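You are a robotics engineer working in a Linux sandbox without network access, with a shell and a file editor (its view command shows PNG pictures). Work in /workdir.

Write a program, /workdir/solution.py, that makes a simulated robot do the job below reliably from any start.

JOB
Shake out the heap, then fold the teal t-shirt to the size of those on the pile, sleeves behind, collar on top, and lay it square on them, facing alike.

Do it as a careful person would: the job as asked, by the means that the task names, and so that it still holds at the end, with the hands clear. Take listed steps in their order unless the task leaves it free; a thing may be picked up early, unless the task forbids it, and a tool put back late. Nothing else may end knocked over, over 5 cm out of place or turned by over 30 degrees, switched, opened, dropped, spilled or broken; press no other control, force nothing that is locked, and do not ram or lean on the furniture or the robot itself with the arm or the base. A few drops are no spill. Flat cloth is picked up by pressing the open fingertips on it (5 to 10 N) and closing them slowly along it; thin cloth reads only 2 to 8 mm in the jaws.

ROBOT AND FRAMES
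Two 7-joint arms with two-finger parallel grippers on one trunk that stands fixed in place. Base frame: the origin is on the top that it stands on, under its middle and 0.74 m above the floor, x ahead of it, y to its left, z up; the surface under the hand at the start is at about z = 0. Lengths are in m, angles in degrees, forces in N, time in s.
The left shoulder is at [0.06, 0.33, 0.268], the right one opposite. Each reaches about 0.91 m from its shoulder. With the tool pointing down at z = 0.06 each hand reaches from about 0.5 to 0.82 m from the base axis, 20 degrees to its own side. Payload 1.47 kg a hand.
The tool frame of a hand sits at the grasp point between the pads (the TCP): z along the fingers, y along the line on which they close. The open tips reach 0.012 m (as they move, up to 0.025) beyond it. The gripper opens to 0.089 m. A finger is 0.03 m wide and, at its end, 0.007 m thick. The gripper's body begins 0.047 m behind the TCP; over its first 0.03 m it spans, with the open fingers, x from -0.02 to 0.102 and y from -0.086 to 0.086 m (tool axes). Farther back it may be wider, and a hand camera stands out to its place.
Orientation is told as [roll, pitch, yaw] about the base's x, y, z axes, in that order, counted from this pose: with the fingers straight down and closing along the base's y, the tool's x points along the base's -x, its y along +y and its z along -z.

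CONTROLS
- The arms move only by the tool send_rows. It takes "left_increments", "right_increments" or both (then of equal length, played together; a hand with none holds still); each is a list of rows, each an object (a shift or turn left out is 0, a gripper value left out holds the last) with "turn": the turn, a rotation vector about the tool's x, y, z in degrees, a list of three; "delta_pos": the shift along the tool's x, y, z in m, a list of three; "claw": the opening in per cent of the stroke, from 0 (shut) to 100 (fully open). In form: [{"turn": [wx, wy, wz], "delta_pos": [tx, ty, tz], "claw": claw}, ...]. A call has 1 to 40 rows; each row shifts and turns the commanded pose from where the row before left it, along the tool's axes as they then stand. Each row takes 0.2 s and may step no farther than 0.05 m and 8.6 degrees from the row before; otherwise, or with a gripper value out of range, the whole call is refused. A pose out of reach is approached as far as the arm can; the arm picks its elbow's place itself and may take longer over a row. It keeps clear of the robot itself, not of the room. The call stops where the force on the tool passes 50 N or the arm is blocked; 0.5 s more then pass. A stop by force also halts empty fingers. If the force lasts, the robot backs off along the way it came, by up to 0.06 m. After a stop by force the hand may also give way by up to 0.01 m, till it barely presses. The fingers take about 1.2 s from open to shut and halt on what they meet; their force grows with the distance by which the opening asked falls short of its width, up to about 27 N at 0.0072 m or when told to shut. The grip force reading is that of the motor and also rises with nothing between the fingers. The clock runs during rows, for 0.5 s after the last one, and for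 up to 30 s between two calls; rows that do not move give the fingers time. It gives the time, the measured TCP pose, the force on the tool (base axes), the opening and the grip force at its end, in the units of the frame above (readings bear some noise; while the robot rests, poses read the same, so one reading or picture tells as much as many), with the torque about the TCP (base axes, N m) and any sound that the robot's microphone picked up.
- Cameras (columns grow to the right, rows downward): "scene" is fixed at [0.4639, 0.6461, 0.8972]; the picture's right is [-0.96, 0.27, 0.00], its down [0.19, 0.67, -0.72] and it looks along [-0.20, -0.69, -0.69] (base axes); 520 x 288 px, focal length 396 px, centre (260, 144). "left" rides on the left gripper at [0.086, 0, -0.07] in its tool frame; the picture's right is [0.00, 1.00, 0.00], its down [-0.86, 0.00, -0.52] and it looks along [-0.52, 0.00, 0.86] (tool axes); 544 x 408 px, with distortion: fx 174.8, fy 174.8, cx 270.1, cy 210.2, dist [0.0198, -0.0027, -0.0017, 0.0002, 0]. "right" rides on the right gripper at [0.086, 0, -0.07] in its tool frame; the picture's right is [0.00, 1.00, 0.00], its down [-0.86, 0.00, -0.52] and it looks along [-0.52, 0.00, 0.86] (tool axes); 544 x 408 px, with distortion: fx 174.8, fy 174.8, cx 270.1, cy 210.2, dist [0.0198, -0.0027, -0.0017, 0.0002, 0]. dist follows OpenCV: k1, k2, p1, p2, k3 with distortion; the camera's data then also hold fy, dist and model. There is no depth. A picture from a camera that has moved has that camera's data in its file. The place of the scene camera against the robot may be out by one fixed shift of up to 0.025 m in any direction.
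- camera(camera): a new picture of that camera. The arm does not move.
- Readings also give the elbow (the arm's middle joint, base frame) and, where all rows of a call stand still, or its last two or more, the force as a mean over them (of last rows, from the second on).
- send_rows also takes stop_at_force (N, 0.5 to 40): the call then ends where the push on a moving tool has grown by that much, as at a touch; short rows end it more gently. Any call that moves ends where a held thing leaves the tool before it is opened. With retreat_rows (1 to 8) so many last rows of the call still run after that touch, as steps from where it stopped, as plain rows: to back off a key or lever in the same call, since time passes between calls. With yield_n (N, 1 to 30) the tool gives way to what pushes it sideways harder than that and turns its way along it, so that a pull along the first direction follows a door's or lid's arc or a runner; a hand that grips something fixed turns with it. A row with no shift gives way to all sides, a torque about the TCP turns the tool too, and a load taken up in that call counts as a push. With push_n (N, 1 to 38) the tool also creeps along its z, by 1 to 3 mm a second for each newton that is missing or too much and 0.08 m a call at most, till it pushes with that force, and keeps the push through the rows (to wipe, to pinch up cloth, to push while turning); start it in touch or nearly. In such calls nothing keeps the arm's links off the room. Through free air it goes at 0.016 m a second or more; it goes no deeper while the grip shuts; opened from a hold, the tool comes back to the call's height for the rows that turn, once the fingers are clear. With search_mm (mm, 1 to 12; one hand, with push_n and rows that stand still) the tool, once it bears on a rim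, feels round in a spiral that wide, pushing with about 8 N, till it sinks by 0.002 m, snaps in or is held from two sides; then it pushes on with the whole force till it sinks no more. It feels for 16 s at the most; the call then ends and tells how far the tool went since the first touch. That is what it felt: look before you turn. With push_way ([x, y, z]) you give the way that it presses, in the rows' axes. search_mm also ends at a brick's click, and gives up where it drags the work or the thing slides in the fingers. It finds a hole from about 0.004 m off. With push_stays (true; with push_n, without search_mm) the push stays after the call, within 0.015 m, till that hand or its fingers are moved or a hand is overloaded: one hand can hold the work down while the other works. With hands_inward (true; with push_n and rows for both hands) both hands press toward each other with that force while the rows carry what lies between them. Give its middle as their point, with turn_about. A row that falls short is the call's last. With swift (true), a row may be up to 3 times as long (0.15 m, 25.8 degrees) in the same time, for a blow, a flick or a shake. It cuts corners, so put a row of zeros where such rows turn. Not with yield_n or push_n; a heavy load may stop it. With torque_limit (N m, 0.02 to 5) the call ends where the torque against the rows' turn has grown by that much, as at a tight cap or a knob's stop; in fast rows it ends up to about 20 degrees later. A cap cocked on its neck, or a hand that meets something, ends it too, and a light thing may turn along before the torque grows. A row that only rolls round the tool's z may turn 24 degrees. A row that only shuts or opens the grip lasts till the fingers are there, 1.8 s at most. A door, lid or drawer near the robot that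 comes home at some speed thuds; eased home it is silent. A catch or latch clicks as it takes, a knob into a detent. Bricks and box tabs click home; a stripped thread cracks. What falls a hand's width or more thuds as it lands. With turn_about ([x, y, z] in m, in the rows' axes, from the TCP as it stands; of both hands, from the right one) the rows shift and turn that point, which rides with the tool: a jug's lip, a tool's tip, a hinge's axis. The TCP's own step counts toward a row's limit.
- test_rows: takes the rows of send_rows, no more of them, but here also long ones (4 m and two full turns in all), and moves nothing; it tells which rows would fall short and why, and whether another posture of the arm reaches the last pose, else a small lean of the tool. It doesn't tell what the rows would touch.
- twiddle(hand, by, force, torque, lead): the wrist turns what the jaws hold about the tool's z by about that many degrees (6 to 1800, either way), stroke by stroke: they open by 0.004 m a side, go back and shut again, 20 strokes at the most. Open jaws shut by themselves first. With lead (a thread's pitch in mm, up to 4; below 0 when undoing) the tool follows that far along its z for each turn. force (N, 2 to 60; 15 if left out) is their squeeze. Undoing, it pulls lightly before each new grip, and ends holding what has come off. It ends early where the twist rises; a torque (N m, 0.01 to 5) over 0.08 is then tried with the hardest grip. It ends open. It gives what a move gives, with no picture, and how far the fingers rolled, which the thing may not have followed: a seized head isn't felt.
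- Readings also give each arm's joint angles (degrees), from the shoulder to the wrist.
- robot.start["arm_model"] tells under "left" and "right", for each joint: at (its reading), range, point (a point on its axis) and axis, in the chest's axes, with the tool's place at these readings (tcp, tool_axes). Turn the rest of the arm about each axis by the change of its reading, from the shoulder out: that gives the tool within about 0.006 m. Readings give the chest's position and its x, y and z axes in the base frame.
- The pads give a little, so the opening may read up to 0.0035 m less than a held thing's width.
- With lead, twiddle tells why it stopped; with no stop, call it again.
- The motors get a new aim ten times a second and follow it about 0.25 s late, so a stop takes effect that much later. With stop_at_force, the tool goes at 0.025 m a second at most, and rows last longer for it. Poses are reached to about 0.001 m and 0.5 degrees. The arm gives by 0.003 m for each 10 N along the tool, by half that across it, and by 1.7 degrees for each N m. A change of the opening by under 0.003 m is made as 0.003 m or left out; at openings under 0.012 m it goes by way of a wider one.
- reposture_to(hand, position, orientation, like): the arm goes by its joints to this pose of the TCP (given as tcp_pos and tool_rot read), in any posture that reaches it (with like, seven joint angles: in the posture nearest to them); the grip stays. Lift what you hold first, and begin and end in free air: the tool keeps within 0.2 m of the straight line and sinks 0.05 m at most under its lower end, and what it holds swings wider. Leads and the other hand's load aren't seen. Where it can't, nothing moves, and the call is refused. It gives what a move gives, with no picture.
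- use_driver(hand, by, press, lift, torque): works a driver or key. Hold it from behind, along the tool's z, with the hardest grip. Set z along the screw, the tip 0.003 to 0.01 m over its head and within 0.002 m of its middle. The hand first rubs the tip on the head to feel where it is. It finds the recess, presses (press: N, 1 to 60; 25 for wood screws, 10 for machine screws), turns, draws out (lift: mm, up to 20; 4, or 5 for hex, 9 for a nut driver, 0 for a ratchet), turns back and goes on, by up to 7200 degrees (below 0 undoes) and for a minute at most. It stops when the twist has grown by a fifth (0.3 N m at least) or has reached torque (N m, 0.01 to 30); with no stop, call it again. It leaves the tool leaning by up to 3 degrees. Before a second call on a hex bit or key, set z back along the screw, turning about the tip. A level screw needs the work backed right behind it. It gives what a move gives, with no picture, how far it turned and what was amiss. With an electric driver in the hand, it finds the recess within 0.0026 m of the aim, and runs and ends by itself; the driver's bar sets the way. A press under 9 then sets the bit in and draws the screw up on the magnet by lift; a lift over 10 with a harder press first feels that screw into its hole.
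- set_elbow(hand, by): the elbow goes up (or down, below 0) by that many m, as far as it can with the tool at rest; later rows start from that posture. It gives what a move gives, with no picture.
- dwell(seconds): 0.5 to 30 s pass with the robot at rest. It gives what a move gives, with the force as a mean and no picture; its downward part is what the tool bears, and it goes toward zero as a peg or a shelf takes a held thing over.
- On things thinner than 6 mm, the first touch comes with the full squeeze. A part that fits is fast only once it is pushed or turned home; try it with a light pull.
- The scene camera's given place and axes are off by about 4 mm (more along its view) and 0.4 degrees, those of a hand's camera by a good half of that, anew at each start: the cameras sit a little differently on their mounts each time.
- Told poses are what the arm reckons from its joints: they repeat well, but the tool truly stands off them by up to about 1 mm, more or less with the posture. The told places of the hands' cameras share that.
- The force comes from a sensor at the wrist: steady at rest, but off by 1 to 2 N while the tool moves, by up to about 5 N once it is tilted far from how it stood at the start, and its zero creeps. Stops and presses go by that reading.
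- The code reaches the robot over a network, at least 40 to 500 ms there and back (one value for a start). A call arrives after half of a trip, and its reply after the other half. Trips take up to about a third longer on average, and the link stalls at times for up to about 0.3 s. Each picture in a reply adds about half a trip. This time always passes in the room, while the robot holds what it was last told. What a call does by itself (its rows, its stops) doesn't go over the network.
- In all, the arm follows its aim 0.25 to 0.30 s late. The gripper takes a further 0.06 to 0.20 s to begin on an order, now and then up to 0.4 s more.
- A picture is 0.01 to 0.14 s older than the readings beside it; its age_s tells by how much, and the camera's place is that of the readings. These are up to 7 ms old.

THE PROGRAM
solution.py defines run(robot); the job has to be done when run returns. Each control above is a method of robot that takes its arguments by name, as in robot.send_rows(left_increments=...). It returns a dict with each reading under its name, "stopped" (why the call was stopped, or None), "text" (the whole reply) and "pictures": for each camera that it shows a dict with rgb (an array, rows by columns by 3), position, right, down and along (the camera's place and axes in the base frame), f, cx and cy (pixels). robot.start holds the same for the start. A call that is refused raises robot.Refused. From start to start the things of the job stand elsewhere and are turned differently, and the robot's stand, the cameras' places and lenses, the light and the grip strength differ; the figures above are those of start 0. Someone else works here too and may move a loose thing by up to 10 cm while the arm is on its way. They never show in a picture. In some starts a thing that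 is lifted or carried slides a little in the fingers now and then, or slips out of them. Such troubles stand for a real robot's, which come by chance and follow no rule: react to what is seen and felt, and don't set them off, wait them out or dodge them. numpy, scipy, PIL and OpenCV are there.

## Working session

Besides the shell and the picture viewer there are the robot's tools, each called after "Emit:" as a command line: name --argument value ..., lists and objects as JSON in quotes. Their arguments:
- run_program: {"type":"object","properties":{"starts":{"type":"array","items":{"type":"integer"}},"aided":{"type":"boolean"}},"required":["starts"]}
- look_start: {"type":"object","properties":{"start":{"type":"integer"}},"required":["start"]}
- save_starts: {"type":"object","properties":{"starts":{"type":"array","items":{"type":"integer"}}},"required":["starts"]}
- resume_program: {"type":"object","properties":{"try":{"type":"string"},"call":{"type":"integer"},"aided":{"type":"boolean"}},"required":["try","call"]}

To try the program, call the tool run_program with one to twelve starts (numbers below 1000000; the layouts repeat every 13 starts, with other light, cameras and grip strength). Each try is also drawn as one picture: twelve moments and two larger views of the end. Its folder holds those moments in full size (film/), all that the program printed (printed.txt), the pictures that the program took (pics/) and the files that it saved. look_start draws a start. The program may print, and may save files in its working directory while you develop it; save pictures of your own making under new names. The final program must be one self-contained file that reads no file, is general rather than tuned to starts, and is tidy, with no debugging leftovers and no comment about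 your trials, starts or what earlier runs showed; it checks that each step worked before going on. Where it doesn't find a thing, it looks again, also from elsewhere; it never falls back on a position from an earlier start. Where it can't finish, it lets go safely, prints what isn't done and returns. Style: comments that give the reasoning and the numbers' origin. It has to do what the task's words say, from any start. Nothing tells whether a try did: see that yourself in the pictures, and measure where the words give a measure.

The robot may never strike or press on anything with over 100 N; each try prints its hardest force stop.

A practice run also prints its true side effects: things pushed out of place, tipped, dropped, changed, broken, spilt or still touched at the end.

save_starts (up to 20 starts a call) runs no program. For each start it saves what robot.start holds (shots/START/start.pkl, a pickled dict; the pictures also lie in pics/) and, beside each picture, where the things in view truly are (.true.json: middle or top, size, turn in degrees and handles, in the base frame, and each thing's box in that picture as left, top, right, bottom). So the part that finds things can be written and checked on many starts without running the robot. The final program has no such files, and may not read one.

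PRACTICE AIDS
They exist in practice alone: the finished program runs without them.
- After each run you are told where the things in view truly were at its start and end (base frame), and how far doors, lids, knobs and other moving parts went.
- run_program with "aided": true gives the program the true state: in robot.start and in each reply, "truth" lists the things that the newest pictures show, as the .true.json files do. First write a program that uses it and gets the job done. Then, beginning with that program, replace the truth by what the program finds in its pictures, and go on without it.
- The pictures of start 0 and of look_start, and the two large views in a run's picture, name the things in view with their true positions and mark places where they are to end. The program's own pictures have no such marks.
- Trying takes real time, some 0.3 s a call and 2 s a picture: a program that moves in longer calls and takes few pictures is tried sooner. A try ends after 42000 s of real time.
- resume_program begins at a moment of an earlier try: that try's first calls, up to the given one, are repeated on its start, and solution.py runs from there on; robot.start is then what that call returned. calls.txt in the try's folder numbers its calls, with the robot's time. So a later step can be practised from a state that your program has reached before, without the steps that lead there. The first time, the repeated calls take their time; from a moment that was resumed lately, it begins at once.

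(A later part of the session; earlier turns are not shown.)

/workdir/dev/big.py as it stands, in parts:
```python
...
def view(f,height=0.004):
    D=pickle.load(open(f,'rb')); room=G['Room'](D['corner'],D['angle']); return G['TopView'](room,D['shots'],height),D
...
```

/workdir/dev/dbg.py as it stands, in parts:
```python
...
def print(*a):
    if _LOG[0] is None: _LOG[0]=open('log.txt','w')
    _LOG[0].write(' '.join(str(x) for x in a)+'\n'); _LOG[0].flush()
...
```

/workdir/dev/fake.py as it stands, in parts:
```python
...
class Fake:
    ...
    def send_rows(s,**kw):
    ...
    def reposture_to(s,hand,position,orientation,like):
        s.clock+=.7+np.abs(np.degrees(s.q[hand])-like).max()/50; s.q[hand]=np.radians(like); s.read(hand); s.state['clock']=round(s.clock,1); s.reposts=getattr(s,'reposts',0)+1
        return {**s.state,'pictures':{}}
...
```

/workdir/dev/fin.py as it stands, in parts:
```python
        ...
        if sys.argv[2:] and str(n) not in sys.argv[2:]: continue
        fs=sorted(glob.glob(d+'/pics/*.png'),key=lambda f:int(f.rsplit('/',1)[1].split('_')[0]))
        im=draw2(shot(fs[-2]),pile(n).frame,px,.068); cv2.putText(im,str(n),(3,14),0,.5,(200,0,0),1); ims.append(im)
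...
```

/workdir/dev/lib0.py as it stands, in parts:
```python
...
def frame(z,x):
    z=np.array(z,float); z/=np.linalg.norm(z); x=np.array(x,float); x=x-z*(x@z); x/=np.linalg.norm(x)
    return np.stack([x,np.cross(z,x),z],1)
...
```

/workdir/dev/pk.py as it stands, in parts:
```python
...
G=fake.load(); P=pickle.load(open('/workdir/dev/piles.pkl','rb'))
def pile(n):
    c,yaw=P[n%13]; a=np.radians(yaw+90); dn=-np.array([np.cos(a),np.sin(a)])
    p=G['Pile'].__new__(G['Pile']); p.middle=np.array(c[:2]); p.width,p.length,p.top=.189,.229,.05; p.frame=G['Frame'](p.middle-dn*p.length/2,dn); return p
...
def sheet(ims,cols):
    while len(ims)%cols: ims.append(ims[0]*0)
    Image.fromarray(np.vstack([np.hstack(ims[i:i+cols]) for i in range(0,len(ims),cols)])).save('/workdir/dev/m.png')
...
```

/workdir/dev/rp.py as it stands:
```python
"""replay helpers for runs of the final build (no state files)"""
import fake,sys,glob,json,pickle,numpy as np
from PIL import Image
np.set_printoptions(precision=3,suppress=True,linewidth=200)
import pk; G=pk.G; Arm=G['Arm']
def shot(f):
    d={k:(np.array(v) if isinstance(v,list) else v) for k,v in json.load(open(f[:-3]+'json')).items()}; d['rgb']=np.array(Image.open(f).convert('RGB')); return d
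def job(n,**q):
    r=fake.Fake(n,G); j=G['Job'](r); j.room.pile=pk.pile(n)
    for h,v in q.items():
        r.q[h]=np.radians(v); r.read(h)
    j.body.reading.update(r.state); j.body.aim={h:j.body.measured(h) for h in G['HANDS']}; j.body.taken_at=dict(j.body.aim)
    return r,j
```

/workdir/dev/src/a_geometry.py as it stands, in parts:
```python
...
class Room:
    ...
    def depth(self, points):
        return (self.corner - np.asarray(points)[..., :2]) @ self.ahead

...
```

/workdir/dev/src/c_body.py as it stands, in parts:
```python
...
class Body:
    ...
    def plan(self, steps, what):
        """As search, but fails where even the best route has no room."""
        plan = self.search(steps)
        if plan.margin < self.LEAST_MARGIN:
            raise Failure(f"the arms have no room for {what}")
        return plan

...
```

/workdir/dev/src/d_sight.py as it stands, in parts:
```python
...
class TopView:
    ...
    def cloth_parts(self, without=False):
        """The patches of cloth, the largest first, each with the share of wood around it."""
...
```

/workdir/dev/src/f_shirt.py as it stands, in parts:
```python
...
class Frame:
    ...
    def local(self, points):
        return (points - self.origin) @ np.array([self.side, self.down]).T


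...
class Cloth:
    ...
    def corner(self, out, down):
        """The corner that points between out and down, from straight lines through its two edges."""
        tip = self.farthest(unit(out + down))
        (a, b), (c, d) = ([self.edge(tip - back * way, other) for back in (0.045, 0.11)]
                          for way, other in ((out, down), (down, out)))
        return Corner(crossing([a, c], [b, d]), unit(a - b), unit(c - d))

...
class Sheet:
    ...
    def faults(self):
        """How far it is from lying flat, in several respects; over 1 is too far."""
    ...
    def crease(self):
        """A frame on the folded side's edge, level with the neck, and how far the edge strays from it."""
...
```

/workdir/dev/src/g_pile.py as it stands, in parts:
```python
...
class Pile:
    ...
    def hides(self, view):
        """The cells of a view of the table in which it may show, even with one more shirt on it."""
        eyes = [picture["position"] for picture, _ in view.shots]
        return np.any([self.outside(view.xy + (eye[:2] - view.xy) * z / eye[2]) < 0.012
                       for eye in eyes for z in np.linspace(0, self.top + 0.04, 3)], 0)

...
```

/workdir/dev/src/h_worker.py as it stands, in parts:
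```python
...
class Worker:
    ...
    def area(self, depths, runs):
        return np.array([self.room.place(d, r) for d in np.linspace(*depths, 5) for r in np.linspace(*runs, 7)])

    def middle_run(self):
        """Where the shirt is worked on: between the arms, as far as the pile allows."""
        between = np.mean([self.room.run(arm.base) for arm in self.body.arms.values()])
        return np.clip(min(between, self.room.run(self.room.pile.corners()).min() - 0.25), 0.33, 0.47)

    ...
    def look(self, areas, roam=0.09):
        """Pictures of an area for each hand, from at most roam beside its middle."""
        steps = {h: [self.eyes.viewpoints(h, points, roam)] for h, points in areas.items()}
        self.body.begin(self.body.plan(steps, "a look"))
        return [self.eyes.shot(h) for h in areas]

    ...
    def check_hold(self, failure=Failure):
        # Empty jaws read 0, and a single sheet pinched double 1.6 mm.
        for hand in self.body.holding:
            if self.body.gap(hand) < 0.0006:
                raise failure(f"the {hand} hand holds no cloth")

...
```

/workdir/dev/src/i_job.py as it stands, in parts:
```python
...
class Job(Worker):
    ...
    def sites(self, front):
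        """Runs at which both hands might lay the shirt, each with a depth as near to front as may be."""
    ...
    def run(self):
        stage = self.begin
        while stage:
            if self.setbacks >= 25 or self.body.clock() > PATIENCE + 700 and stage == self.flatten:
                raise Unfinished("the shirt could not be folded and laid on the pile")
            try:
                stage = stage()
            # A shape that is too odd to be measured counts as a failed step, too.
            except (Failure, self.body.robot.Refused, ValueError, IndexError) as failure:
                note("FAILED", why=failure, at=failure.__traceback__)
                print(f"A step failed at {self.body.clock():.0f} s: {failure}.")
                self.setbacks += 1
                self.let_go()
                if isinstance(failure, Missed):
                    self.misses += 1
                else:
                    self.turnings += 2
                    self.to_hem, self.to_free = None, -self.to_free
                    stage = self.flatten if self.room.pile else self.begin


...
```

View /workdir/runs/030_start93/pics/098_scene.png

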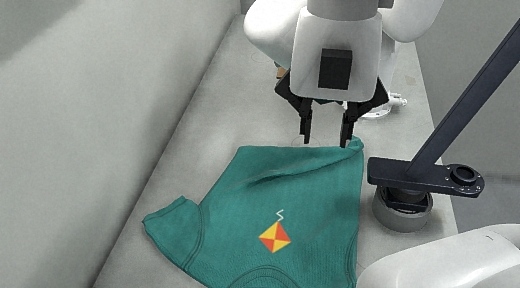

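```bash
cd /workdir; cat > solution.py <<'E'
def run(robot):
    try:
        r = robot.reposture_to(hand="left", position=[0.17,0.089,0.30], orientation=[0,-7,90.5], like=[65.2,-43.5,0,141.3,0,82.2,-24.3])
        print("ok", r["stopped"], r["left_joint angles"])
    except robot.Refused as e:
        print("refused", e)
    r = robot.send_rows(left_increments=[{"delta_pos":[0.005,0.005,-0.015]}]*2)
    print([k for k in r if len(k)>25], r["stopped"], r["text"][:300])
E
cd dev; cat > seq2.py <<'E'
"""seq2.py run start from to: top views of all looks"""
from rp import *
import cv2
run,n=sys.argv[1],int(sys.argv[2]); t0,t1=map(float,sys.argv[3:5]); d=f'../runs/{run}_start{n}'
r,j=job(n); room=j.room
T={int(l.split()[0]):(float(l.split()[1]),l.split()[3]) for l in open(d+'/calls.txt') if l[0].isdigit()}
times=[t for t,c in T.values() if c=='camera']
fs=[f for f in sorted(glob.glob(d+'/pics/*.png'),key=lambda f:int(f.rsplit('/',1)[1].split('_')[0])) if '/000_' not in f]
assert len(fs)==len(times),(len(fs),len(times))
groups=[]
for f,t in zip(fs,times):
    if groups and t-groups[-1][0]<1.6 and len(groups[-1][1])<2: groups[-1][1].append(f)
    else: groups.append((t,[f]))
ims=[]
for t,g in groups:
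    if not t0<=t<=t1: continue
    v=G['TopView'](room,[(shot(f),j.eyes.blind[f.rsplit('_',1)[1][:-4]]) for f in g])
    im=cv2.resize(v.rgb[:290,30:430],None,fx=.55,fy=.55,interpolation=cv2.INTER_AREA); cv2.putText(im,'%d'%t+'*'*(len(g)==1),(3,152),0,.45,(255,255,0),1); ims.append(im)
pk.sheet(ims,7)
E
python3 seq2.py 028 92 0 1300
```

```text
(no output)
```

Emit:
resume_program --try "028_start93" --call 75

```text
start 93: the program ran to its end; ended at 167 s after 2 calls; force stops 0; side effects: none; picture: runs/031_start93/film.png
truly, at the start (base frame, m): teal t-shirt middle [0.144, 0.119, 0.032], its own corners (two of the hem, then the upper outer ends) [[0.153, 0.162, 0.001], [0.173, 0.113, 0.002], [0.157, 0.006, 0.001], [0.089, 0.156, 0.001]], the middle of its top edge [0.142, 0.084, 0.044], 20% lying open; folded teal t-shirt middle [0.164, -0.527, 0.039], turned -87.0 degrees; folded teal t-shirt middle [0.173, -0.524, 0.018], turned -89.0 degrees; display board middle [0.167, -0.525, 0.004], turned -88.0 degrees
truly, at the end (base frame, m): teal t-shirt middle [0.216, 0.032, 0.006], its own corners (two of the hem, then the upper outer ends) [[0.089, -0.198, 0.004], [0.279, -0.057, 0.001], [0.454, 0.12, 0.008], [0.144, 0.113, 0.001]], the middle of its top edge [0.217, 0.219, 0.002], 73% lying open; folded teal t-shirt middle [0.164, -0.527, 0.039], turned -87.0 degrees; folded teal t-shirt middle [0.173, -0.524, 0.018], turned -89.0 degrees; display board middle [0.167, -0.525, 0.004], turned -88.0 degrees
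refused it found no way there; nothing moved
["left joints allow a turn about the tool's z of"] None clock: 166.8
left_tcp_pos: [0.1465, 0.0857, 0.2931]
left_tool_rot: [0.2, -6.7, 90.7]
left_wrist_force: [0.4, -0.9, -0.4]
left_torque: [0.13, 0.08, 0.01]
left_finger_gap: 0.0396
left_grip_force: 0.0
left_joint angles: [62.3, -38.6, 7.2, 138.3, 2.2, 86.3, -21.9]
left_elbow: [-0.012, 0.4531, 0.5301]
ri
```

```bash
cd /workdir/dev; python3 final.py
```

```text
2227 lines
```

View /workdir/dev/m.png

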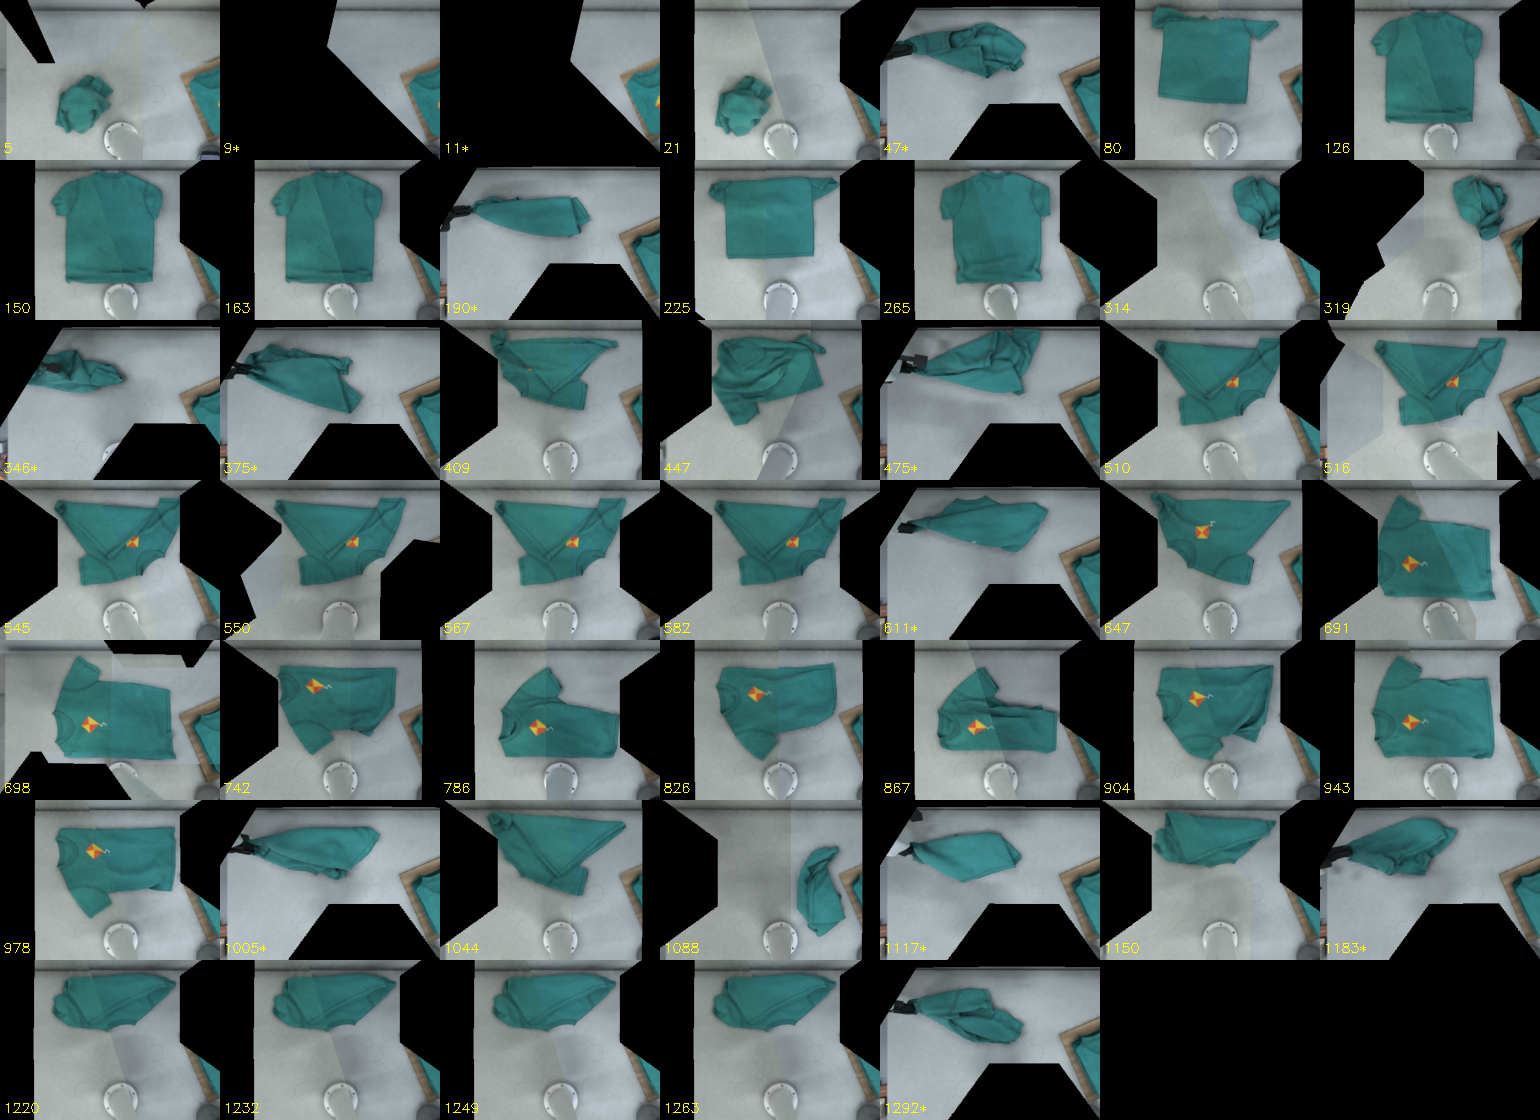

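```bash
cd /workdir/dev; python3 seq2.py 028 92 1300 2400; sed -n '/^class Lay/,$p' src/e_steps.py; sed -n '/^class Corner/,/^class Strip/p' src/f_shirt.py
```

```text
class Lay:
    """The way in which both hands lay down a shirt that reaches hanging below them.

    They go toward the wall (toward = 1) or away from it (-1). What lay beyond the pinches hangs
    as a flap. With tuck it hangs in front and comes to lie beneath, and the same face stays up;
    otherwise the shirt is turned over."""

    def __init__(self, hanging, toward=1, tuck=False):
        self.hanging, self.toward, self.tuck = hanging, toward, tuck
        # Fingers that point at the wall get nearer to it than upright ones.
        self.back = 0.03 if toward < 0 else 0.08 if tuck else 0.06
        self.front = self.back + hanging
        # Fingers that point back at the shirt lay the crease in their jaws outward.
        self.pitch = -30 * toward * tuck

    def held_at(self, front):
        """The depth at which the shirt can swing freely."""
        return front if self.toward > 0 else 0.11

    def way(self, front):
        """Stretches of depths and heights between the depths back and front."""
        travel, start = front - self.back, front if self.toward > 0 else self.back
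        # Cloth for which there is no room stays slack: beside the hands, or if these are to make
        # a crease, in the sleeve that touches first.
        length = travel if self.tuck else self.hanging
        # The hands set off faster than they sink, so that the lowest tip trails.
        way = [[(0, length + 0.012)], [(0.07, length - 0.05), (min(length - 0.1, travel - 0.02), 0.1)], [(travel, 0.014)]]
        return [[(start - self.toward * gone, z) for gone, z in stretch] for stretch in way]
```

View /workdir/dev/m.png

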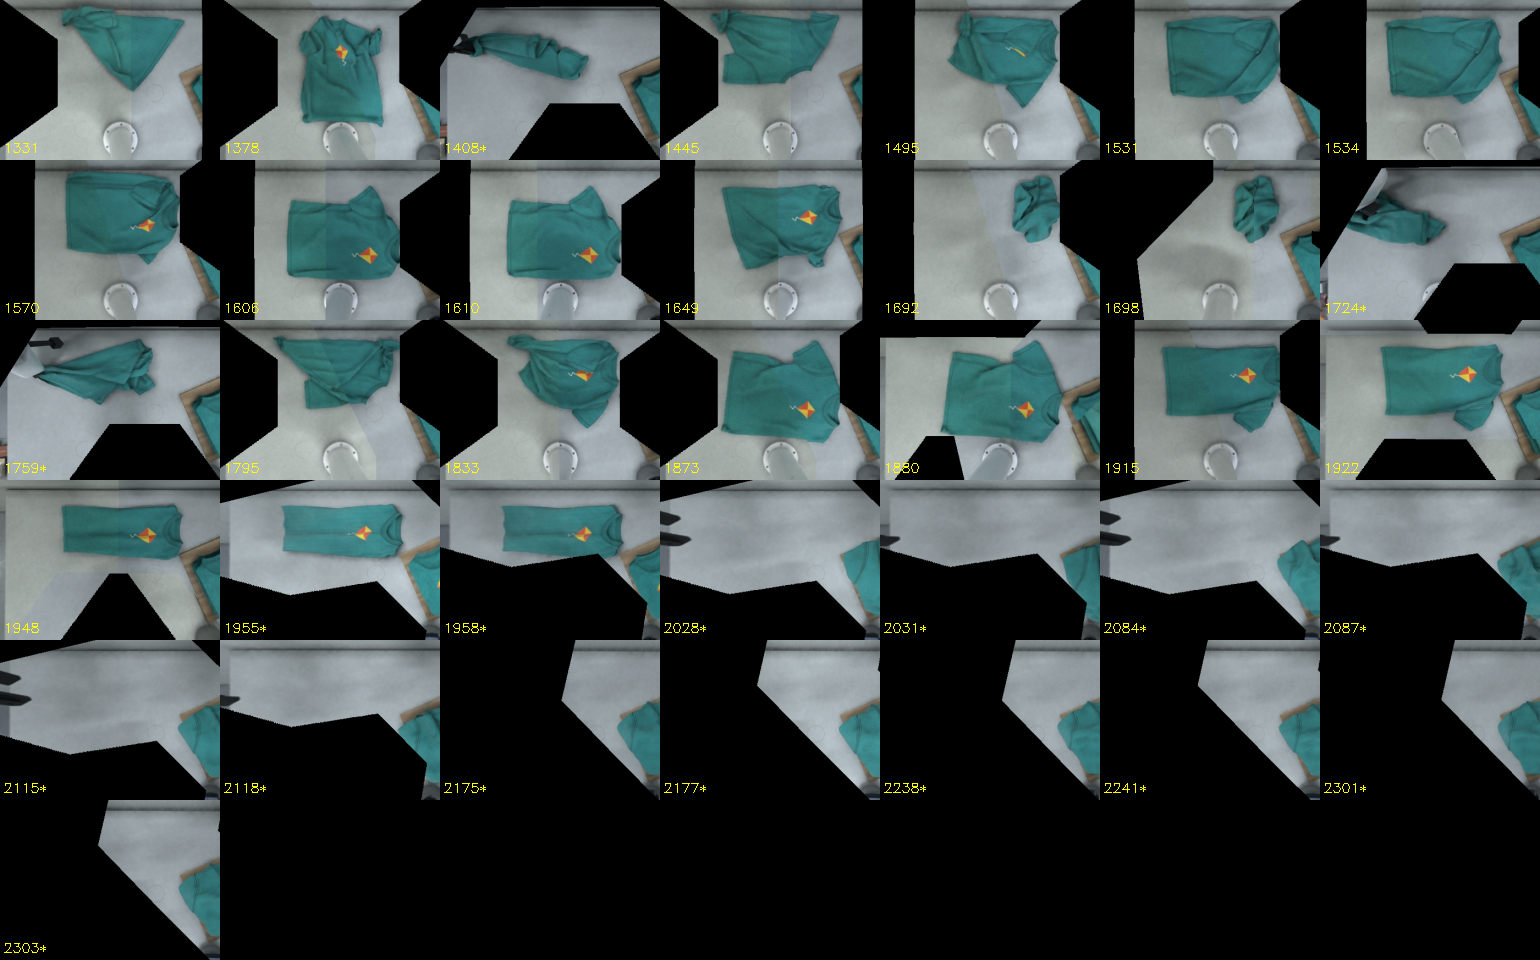

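```bash
cd /workdir/runs; for d in 019_start* 028_start*; do n=${d#*start}; echo "$n L$((n%13)) $(tail -1 $d/calls.txt | cut -d' ' -f2) | $(grep -v '^Done' $d/printed.txt | sed -e 's/A step failed at //; s/the arms have no room for/NR/; s/hand holds no cloth/miss/; s/On the pile.*/PILE/; s/stopped in row.*blocked/blk/; s/the commanded.*//' | head -7 | tr '\n' ' ' | cut -c1-260)"; done; cd ../dev; sed -n '/^class Sheet/,/^class Strip/p' src/f_shirt.py; sed -n '1,/^class Lay/p' src/e_steps.py
```

```text
74 L9 341.2 | PILE 
75 L10 506.1 | PILE 
76 L11 950.5 | PILE 
77 L12 329.0 | PILE 
78 L0 1232.9 | PILE 778 s: stopped in row 6 (left hand): the held thing left the tool;  PILE 
79 L1 557.2 | 169 s: stopped (left hand): the arm was blocked (arm near the other arm);  173 s: NR spreading the shirt. 185 s: NR spreading the shirt. PILE 
80 L2 552.0 | PILE 
81 L3 649.0 | 69 s: NR spreading the shirt. PILE 
82 L4 483.6 | PILE 
83 L5 607.8 | PILE 
84 L6 386.4 | 5 s: stopped (left hand): the arm was blocked;  11 s: stopped (left hand): the arm was blocked;  17 s: stopped (left hand): the arm was blocked;  22 s: stopped (left hand): the arm was blocked;  26 s: stopped (left hand): the arm was blocked;  PILE 
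85 L7 422.3 | PILE 
86 L8 732.9 | 94 s: the right miss. 209 s: the left miss. PILE 
87 L9 1088.8 | PILE PILE 
88 L10 488.2 | 50 s: the shirt stays tangled. PILE 
89 L11 1313.3 | 387 s: NR spreading the shirt. PILE PILE 
90 L12 489.6 | 35 s: the left miss. PILE 
91 L0 702.8 | PILE 
92 L1 2303.1 | 141 s: the left hand fell short of its goal. 150 s: NR spreading the shirt. 294 s: the left miss. 540 s: blk (arm near the other arm);  550 s: NR spreading the shirt. 567 s: NR spreading the shirt. 1067 s: the left miss. 
93 L2 277.4 | 45 s: NR spreading the shirt. 167 s: the left hand fell short of its goal. 172 s: the left hand fell short of its goal. 177 s: the left hand fell short of its goal. 181 s: the left hand fell short of its goal. 186 s: the left hand fell short of its goal. 191 s
94 L3 566.9 | PILE 
95 L4 401.9 | PILE 
96 L5 444.3 | PILE 
97 L6 1177.4 | PILE 436 s: the shirt stays tangled. 734 s: NR spreading the shirt. PILE 
class Sheet:
    """The shirt as it lies face up, its hem roughly along down and its unfolded side along out.

    The frame starts between the collar's tips; side is the sign of x toward out."""

    def __init__(self, cloth, down, out):
        self.cloth = cloth
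        rough = Frame(cloth.print - OUTLINE.PRINT * down, down)
        self.collar = collar_place(cloth.view, rough)
        middle = 0 if self.collar is None else self.collar[0]
        x, y = rough.local(cloth.points).T
        neck = rough.at(middle, np.mean([y[np.abs(x - middle - tip) < 0.02].min(initial=0.1) for tip in (-0.05, 0.05)]))
        self.corner = cloth.corner(out, down)
        self.frame = Frame(neck, self.corner.tip - OUTLINE.HALF_WIDTH * self.corner.out - neck)
        self.side = np.sign(out @ self.frame.side)

    def faults(self):
        """How far it is from lying flat, in several respects; over 1 is too far."""
        frame, cloth, corner = self.frame, self.cloth, self.corner
        places = self.side * np.linspace(-0.05, 0.11, 9)
        hem = np.array([frame.local(cloth.edge(frame.at(x, OUTLINE.LENGTH), frame.down, 0.06))[1] for x in places])
        return {"collar": 2 * (self.collar is None),
                "length": abs(hem[:6].mean() - OUTLINE.LENGTH - 0.005) / 0.026,
                "hem": np.ptp(hem - np.polyval(np.polyfit(places, hem, 1), places)) / 0.016,
                "corner": abs(corner.out @ corner.down) / 0.3,
                "print": abs(frame.local(cloth.print)[0]) / 0.03}

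    def crease(self):
        """A frame on the folded side's edge, level with the neck, and how far the edge strays from it."""
        frame, rows = self.frame, np.linspace(0.06, 0.39, 12)
        ends = [self.cloth.edge(frame.at(-self.side * 0.1, y), -self.side * frame.side, 0.08) for y in rows]
        edge = frame.local(np.array(ends))[:, 0]
        slope, offset = np.polyfit(rows, edge, 1)
        return Frame(frame.at(offset, 0), frame.down + slope * frame.side), np.abs(edge - offset - slope * rows).max()


class Strip:


# ---------------------------------------------------------------- steps that routes are made of

def leans(*sizes):
    return np.array([(0, 0)] + [size * direction(d) for size in sizes for d in range(0, 360, 45)])


HIGH_LEANS = leans(25, 45, 65, 85)     # under the shelf a raised hand has to lie nearly level
LOW_LEANS = leans(15, 30, 45, 60)


def pitches(way, sizes, sideways=(0,)):
    """Leans toward way (below 0: away from it), which turn held cloth about its own edge."""
    return np.array([size * way + side * across(way) for size in sizes for side in sideways])


def through(points, turn=0.0, twists=(0,), choices=HIGH_LEANS, weight=1.0, liked=(0, 0)):
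    """A step through points that ends turned by turn and any of twists, with any lean in choices."""
    ends = np.array([[turn + twist, *lean] for twist in twists for lean in choices])
    ways = np.zeros((len(ends), len(points), 6))
    ways[..., :3], ways[..., 3:] = points, ends[:, None]
    costs = np.abs(ends[:, 0] - turn) + np.linalg.norm(ends[:, 1:] - liked, axis=1)
    return Step(ways, weight * costs / 60)


def shortening(opening):
    """How far open fingertips stand back from shut ones: they swing on links of 0.055 m."""
    return 0.055 - np.sqrt(0.055 ** 2 - np.maximum(opening / 2 - 0.008, 0) ** 2)


class Pinch:
    """A place to pinch cloth. The fingers stand open along the line out, around middle.

    They meet at point. With one_sided (0 to 1), that is where the inner finger stands, and the outer
    one sweeps the cloth up to it, so that the rest of the shirt is not drawn along."""

    HOVER = 0.007
    TILTS = (0, -12, 12, -24, 24, -36, 36)

    def __init__(self, middle, out, opening=0.034, one_sided=0.0, twists=(0,), surface=0.003, easy_tilt=18):
        self.middle, self.out, self.opening = np.asarray(middle, float), unit(out), opening
        self.reach = one_sided * opening / 2
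        self.point = self.middle - self.reach * self.out
        self.twists, self.surface, self.easy_tilt = twists, surface, easy_tilt

    def approach(self, tilts=TILTS):
        """A step to just over the cloth.

        The hand may tilt about the closing line only, so that both fingers touch alike; their
        lower corners, 0.012 m from the middle, then come first."""
        ways, costs = [], []
        for twist in self.twists:
            for yaw in heading(self.out) + twist + np.array([-90, 90]):
                for tilt in tilts:
                    z = self.surface + self.HOVER + 0.012 * abs(np.sin(np.radians(tilt))) - shortening(self.opening)
                    ways.append(pose(self.middle, z, yaw, tilt * direction(yaw)))
                    costs.append((tilt / self.easy_tilt) ** 2 + abs(twist) / 20)
        return Step(ways, costs)


class Lay:
```

```bash
cd /workdir/dev; sed -n '1,/^class Sheet/p' src/f_shirt.py
```

```text
# ---------------------------------------------------------------- the shirt's shape

class Outline:
    """The outline of the flat shirt, as measured in top views: x across from its middle, y down
    from the collar's tips. Each stretch is named after the part that it bounds."""

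    HALF = [("collar", 0, 0.012), ("collar", 0.033, 0.009), ("collar", 0.052, 0.0),
            ("shoulder", 0.066, 0.013), ("sleeve", 0.136, 0.042), ("sleeve", 0.195, 0.072),
            ("sleeve", 0.247, 0.106), ("sleeve", 0.203, 0.188), ("side", 0.163, 0.180),
            ("side", 0.154, 0.26), ("hem", 0.150, 0.42), (None, 0, 0.42)]
    LENGTH, HALF_WIDTH = 0.42, 0.152
    HALF_SPAN = 0.235    # from the middle to a cuff, less the cloth that a pinch takes up
    PRINT = 0.135        # y of the print on the chest
    OPEN_AREA = 0.114    # four fifths of its area; a shirt that covers more has no large fold

    def __init__(self):
        points, normals, names = [], [], []
        for (name, *a), (_, *b) in zip(self.HALF, self.HALF[1:]):
            step = np.subtract(b, a)
            count = max(1, round(np.linalg.norm(step) / 0.008))
            points += [a + step * (k + 0.5) / count for k in range(count)]
            normals += [-across(unit(step))] * count
            names += [name] * count
        self.points = np.vstack([points, np.multiply(points, [-1, 1])])
        self.normals = np.vstack([normals, np.multiply(normals, [-1, 1])])
        self.names = np.array(names * 2)

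    def top_edge(self, x):
        """y of the shoulder line at x."""
        return np.interp(abs(x), *np.array([p[1:] for p in self.HALF[:7]]).T)


OUTLINE = Outline()


class Frame:
    """Axes on the table for a flat thing: y runs along down, x a quarter turn to its right.

    So on a shirt that lies face down, x points to its wearer's left."""

    def __init__(self, origin, down):
        self.origin, self.down = np.asarray(origin, float), unit(down)
        self.side = -across(self.down)

    def at(self, x, y):
        return self.origin + np.multiply.outer(x, self.side) + np.multiply.outer(y, self.down)

    def local(self, points):
        return (points - self.origin) @ np.array([self.side, self.down]).T


# The shirt's frame; the sign of x on the side that was matched; how well the outline meets the
# rim in all (0 to 1), and for each part of that side.
Match = namedtuple("Match", "frame side score parts")
# A corner's place, and the directions in which its two edges lead up to it.
Corner = namedtuple("Corner", "tip out down")


class Cloth:
    """The shirt's silhouette in a top view."""

    def __init__(self, view, mask):
        self.view, self.mask = view, mask
        self.points = view.xy[mask]
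        self.area = mask.sum() * CELL ** 2
        self.centre = self.points.mean(0)
        coloured = view.xy[mask & (view.warm > 0.5)]
        self.print = coloured.mean(0) if len(coloured) * CELL ** 2 > 4e-5 else None
        inside, outside = ndimage.distance_transform_edt(mask), ndimage.distance_transform_edt(~mask)
        self.distance = ndimage.gaussian_filter((outside - inside + mask - 0.5) * CELL, 1.0)
        by_depth, by_run = np.gradient(ndimage.gaussian_filter(self.distance, 1.5), CELL)
        self.outward = -by_depth[..., None] * view.room.ahead - by_run[..., None] * view.room.left
        self.rim = mask & (inside < 1.2)

    def tip_near(self, point, inset):
        """Where to pinch the tip at a point of the rim, and the way that it points. The place
        lies inset within the rim, if the tip is wide enough, so that both fingers stand on cloth."""
        away = np.linalg.norm(self.points - point, axis=1)
        fit = np.minimum(-self.distance[self.mask], inset) - 0.2 * away - (away > away.min() + 2 * inset)
        return self.points[np.argmax(fit)], unit(point - self.points[away < away.min() + 0.07].mean(0))

    def nearest(self, point, inset=0.0):
        """The nearest place that lies at least inset within the rim."""
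        lacking = np.maximum(0, inset + self.distance[self.mask])
        return self.points[np.argmin(np.linalg.norm(self.points - point, axis=1) + 10 * lacking)]

    def farthest(self, way):
        reach = self.points @ way
        return self.points[reach > reach.max() - 0.004].mean(0)

    def edge(self, point, out, within=0.05):
        """Where the cloth ends on the line through point along out, over a finger's width."""
        along, beside = ((self.points - point) @ np.array([out, across(out)]).T).T
        near = (np.abs(along) < within)
        ends = [along[near & (np.abs(beside - b) < 0.004)].max(initial=-within) for b in (-0.01, 0, 0.01)]
        return point + out * np.median(ends)

    def corner(self, out, down):
        """The corner that points between out and down, from straight lines through its two edges."""
        tip = self.farthest(unit(out + down))
        (a, b), (c, d) = ([self.edge(tip - back * way, other) for back in (0.045, 0.11)]
                          for way, other in ((out, down), (down, out)))
        return Corner(crossing([a, c], [b, d]), unit(a - b), unit(c - d))

    def sharpest(self, count=6):
        """Points of the rim with the least cloth around them: most often sleeves and corners."""
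        around = ndimage.gaussian_filter(self.mask.astype(np.float32), 0.022 / CELL)[self.rim]
        found = []
        for point in self.view.xy[self.rim][np.argsort(around)]:
            if len(found) < count and all(np.linalg.norm(point - other) > 0.05 for other in found):
                found.append(point)
        return found

    def hem(self):
        """The ends of the hem, if most of it lies open to view; else None.

        It is a straight stretch of the rim with stitches, a tenth darker, about 0.011 m within."""
        rim = self.view.xy[self.rim][::4]
        ends = rim[np.argwhere(np.triu(np.abs(np.linalg.norm(rim[:, None] - rim, axis=2) - 0.26) < 0.065))]
        lines = np.linspace(ends[:, 0], ends[:, 1], 30, axis=1)
        # The edge toward the wall is the fold by which the shirt was held.
        lines = lines[(np.abs(self.view.at(self.distance, lines)).max(1) < 0.016)
                      & (self.view.at(self.outward, lines).mean(1) @ self.view.room.ahead < 0.7)]
        if not len(lines):
            return None
        out = self.view.at(self.outward, lines)
        edge = lines - out * self.view.at(self.distance, lines)[..., None]
        dark = np.max([self.view.darker(edge - within * out, out) for within in np.arange(0.007, 0.024, CELL)], 0)
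        stitched = (dark > 0.04).mean(1)
        best = np.argmax((stitched - 0.3) * np.linalg.norm(lines[:, 0] - lines[:, -1], axis=1))
        note("hem", stitched=stitched[best])
        return lines[best, [0, -1]] if stitched[best] > 0.75 else None

    def agreement(self, placings, slack):
        """How well each point of the outline meets the rim (0 to 1), for placings (n by 3: the
        collar's place and the heading toward the hem)."""
        down = direction(placings[:, 2]).T
        axes = np.stack([-across(down.T).T, down], 1)
        points = placings[:, None, :2] + OUTLINE.points @ axes
        facing = (self.view.at(self.outward, points) * (OUTLINE.normals @ axes)).sum(-1)
        return np.exp(-(self.view.at(self.distance, points) / slack) ** 2) * np.clip((facing - 0.6) / 0.3, 0, 1)

    def match(self, out):
        """The side of the shirt that lies flattest; in doubt the one toward out."""
        return max((self.match_side(side) for side in (-1, 1)),
                   key=lambda match: match.score + 0.1 * (match.side * match.frame.side @ out > 0))

    def match_side(self, side):
        """Lays the outline on the silhouette so that most of one side meets the rim. Collar,
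        shoulder and sleeve count most, as folds may mimic the straight parts."""
        own = OUTLINE.points[:, 0] * side > 0
        weights = {"collar": (2, 2), "shoulder": (1, 2), "sleeve": (0.3, 1.5), "side": (0, 0.7), "hem": (0.3, 0.7)}
        if self.area > OUTLINE.OPEN_AREA:
            weights.update(side=(2, 3), hem=(2, 3))
        weight = np.array([weights[name][int(mine)] for name, mine in zip(OUTLINE.names, own)])
        rim, outward = self.view.xy[self.rim][::3], self.outward[self.rim][::3]
        facing = np.degrees(np.arctan2(outward[:, 1], outward[:, 0]))
        # The middles of collar, cuff and hem are tried at each point of the rim.
        placings = []
        for mark in ([0, 0.012], [side * 0.225, 0.147], [0, OUTLINE.LENGTH]):
            k = np.argmin(np.linalg.norm(OUTLINE.points - mark, axis=1))
            for turn in range(-20, 21, 5):
                down = facing + turn + 90 - heading(OUTLINE.normals[k])
                offset = OUTLINE.points[k, 0] * direction(down - 90) + OUTLINE.points[k, 1] * direction(down)
                placings.append(np.column_stack([rim - offset.T, down]))
        placings = np.vstack(placings)
        if self.print is not None:
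            off = np.linalg.norm(placings[:, :2] + OUTLINE.PRINT * direction(placings[:, 2]).T - self.print, axis=1)
            placings = placings[off < off.min() + 0.05]
        steps = np.stack(np.meshgrid(*[[-1, 0, 1]] * 3), -1).reshape(-1, 3) * [1, 1, 250]
        for keep, step, slack in ((60, 0.006, 0.014), (30, 0.004, 0.011), (10, 0.002, 0.009), (4, 0.001, 0.009)):
            best = placings[np.argsort(self.agreement(placings, slack) @ weight)[-keep:]]
            placings = (best[:, None] + step * steps).reshape(-1, 3)
        best = placings[np.argmax(self.agreement(placings, 0.009) @ weight)]
        meets = self.agreement(best[None], 0.012)[0]
        return Match(Frame(best[:2], direction(best[2])), side, meets @ weight / weight.sum(),
                     {name: meets[(OUTLINE.names == name) & own].mean() for name in weights})

    def flap_on_top(self, match):
        """The direction of the crease, where the shirt is folded from the matched corner of its
        hem to the other sleeve and the hem's part lies on top; else None."""
        frame, side = match.frame, match.side
        if match.parts["side"] < 0.2 or self.view.at(self.mask, frame.at(-side * 0.06, 0.37)):
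            return None
        tip, armpit = self.farthest(unit(frame.down + 0.7 * side * frame.side)), frame.at(-side * 0.158, 0.15)
        beyond = side * across(unit(tip - armpit))
        first, second = (self.edge(armpit + share * (tip - armpit), beyond, 0.08) for share in (0.2, 0.75))
        crease = unit(second - first)
        # The flap's side seam then casts a thin shadow, which is sought within 0.04 m of its place.
        shifts, along = np.arange(-0.04, 0.041, 0.002), np.linspace(0, 1, 30)
        x = -side * (OUTLINE.HALF_WIDTH + shifts[:, None, None] * (1 - along) + shifts[:, None] * along)
        light = np.log(self.view.rgb[..., 1] + 5.0)
        before, on, after = (self.view.at(light, first + mirrored(frame.at(x + off, 0.23 + 0.14 * along) - first, crease))
                             for off in (-0.005, 0, 0.005))
        # It darkens the cloth by 5 to 12 per cent; smooth cloth varies by under 2.
        return crease if np.percentile((before + after) / 2 - on, 30, axis=-1).max() > 0.035 else None


def collar_place(view, frame):
    """The neck's place in frame, if the collar's front seam shows near its origin; else None.

    The seam is an arc of 0.056 m about the neck, a tenth darker than the cloth beside it."""
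    light = np.log(view.rgb[..., 1] + np.float32(5))
    places = np.mgrid[-0.046:0.047:CELL, -0.024:0.049:CELL].reshape(2, -1).T
    arc = direction(np.linspace(25, 155, 25)).T

    def along(radius):
        rows, columns = view.cell(frame.at(*(places[:, None] + radius * arc).T)).astype(np.float32).T
        return cv2.remap(light, columns, rows, cv2.INTER_LINEAR)

    dark = np.max([np.clip((along(r - 0.005) + along(r + 0.005)) / 2 - along(r), -0.08, 0.08).mean(1)
                   for r in (0.051, 0.056, 0.061)], 0)
    note("collar", dark=dark.max())
    return places[dark.argmax()] if dark.max() > 0.035 else None


class Sheet:
```

```bash
cd /workdir/dev; cat >> rp.py <<'E'
def looks(run,n):
    d=f'/workdir/runs/{run}_start{n}'
    times=[float(l.split()[1]) for l in open(d+'/calls.txt') if l[0].isdigit() and l.split()[3]=='camera']
    fs=[f for f in sorted(glob.glob(d+'/pics/*.png'),key=lambda f:int(f.rsplit('/',1)[1].split('_')[0])) if '/000_' not in f]
    groups=[]
    for f,t in zip(fs,times):
        if groups and t-groups[-1][0]<1.6 and len(groups[-1][1])<2: groups[-1][1].append(f)
        else: groups.append((t,[f]))
    return {int(t):g for t,g in groups}
def cloth_of(j,g):
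    v=G['TopView'](j.room,[(shot(f),j.eyes.blind[f.rsplit('_',1)[1][:-4]]) for f in g])
    parts=[m for m,w in v.cloth_parts(j.room.pile.hides(v)) if w<.2]
    return G['Cloth'](v,parts[0]) if parts else None
def to_look(j):
    m=j.middle_run(); j.body.holding=set(); j.look({h:j.area((0.02,0.45),(m-s*0.09,m+s*0.28)) for h,s in G['SIDES'].items()})
E
cat > t53.py <<'E'
from rp import *
import cv2
r,j=job(92); room=j.room; L=looks('028',92)
print({h:(room.depth(a.base).round(3),room.run(a.base).round(3)) for h,a in j.body.arms.items()}, j.middle_run(), j.sites(.42)[:3])
ims=[]
for t,free in ((698,1),(742,-1),(786,1),(826,-1),(867,1),(904,-1),(943,1),(978,-1),(1610,1),(1649,-1),(1880,1),(1922,-1)):
    c=cloth_of(j,L[t]); s=G['Sheet'](c,-room.left if t<1000 else room.left,free*room.ahead); e,st=s.crease()
    print(t,round(c.area,3),{k:round(float(v),2) for k,v in s.faults().items()},round(st,3),s.side*e.local(np.array([s.frame.origin,c.print,s.corner.tip]))[:,0])
    im=np.clip(c.view.rgb[:270,80:400]*1.5,0,255).astype(np.uint8); cv2.putText(im,str(t),(3,260),0,.5,(255,0,0),1); ims.append(im)
pk.sheet(ims,4)
E
python3 t53.py
```

```text
{'left': (np.float64(0.477), np.float64(0.417)), 'right': (np.float64(0.5), np.float64(1.077))} 0.40799764579874487 [(np.float64(0.40799764579874487), np.float64(0.3915127365676887)), (np.float64(0.37299764579874484), np.float64(0.3915127365676887)), (np.float64(0.40799764579874487), np.float64(0.3715127365676887))]
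698 0.116 {'collar': 0.0, 'length': 0.43, 'hem': 0.57, 'corner': 0.8, 'print': 0.57} 0.003 [0.102 0.118 0.248]
742 0.097 {'collar': 0.0, 'length': 0.14, 'hem': 1.87, 'corner': 0.5, 'print': 0.31} 0.002 [0.075 0.067 0.229]
786 0.092 {'collar': 0.0, 'length': 0.86, 'hem': 3.28, 'corner': 0.5, 'print': 0.97} 0.004 [0.109 0.105 0.156]
826 0.102 {'collar': 0.0, 'length': 0.22, 'hem': 0.56, 'corner': 0.8, 'print': 0.27} 0.008 [0.107 0.094 0.192]
867 0.084 {'collar': 0.0, 'length': 0.83, 'hem': 3.61, 'corner': 0.1, 'print': 0.94} 0.009 [0.078 0.083 0.155]
904 0.105 {'collar': 0.0, 'length': 1.14, 'hem': 0.61, 'corner': 1.05, 'print': 0.57} 0.006 [0.128 0.108 0.259]
943 0.124 {'collar': 0.0, 'length': 0.28, 'hem': 0.1, 'corner': 0.31, 'print': 0.21} 0.005 [0.108 0.123 0.286]
978 0.102 {'collar': 0.0, 'length': 0.14, 'hem': 0.37, 'corner': 0.1, 'print': 0.0} 0.005 [0.081 0.078 0.224]
1610 0.11 {'collar': 0.0, 'length': 0.46, 'hem': 0.19, 'corner': 0.2, 'print': 0.78} 0.005 [0.104 0.087 0.278]
1649 0.102 {'collar': 0.0, 'length': 0.81, 'hem': 0.42, 'corner': 0.17, 'print': 0.09} 0.007 [0.082 0.109 0.307]
1880 0.12 {'collar': 0.0, 'length': 0.24, 'hem': 0.15, 'corner': 0.0, 'print': 0.46} 0.003 [0.116 0.111 0.297]
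1922 0.103 {'collar': 0.0, 'length': 0.03, 'hem': 0.26, 'corner': 0.2, 'print': 0.37} 0.005 [0.079 0.094 0.244]
```

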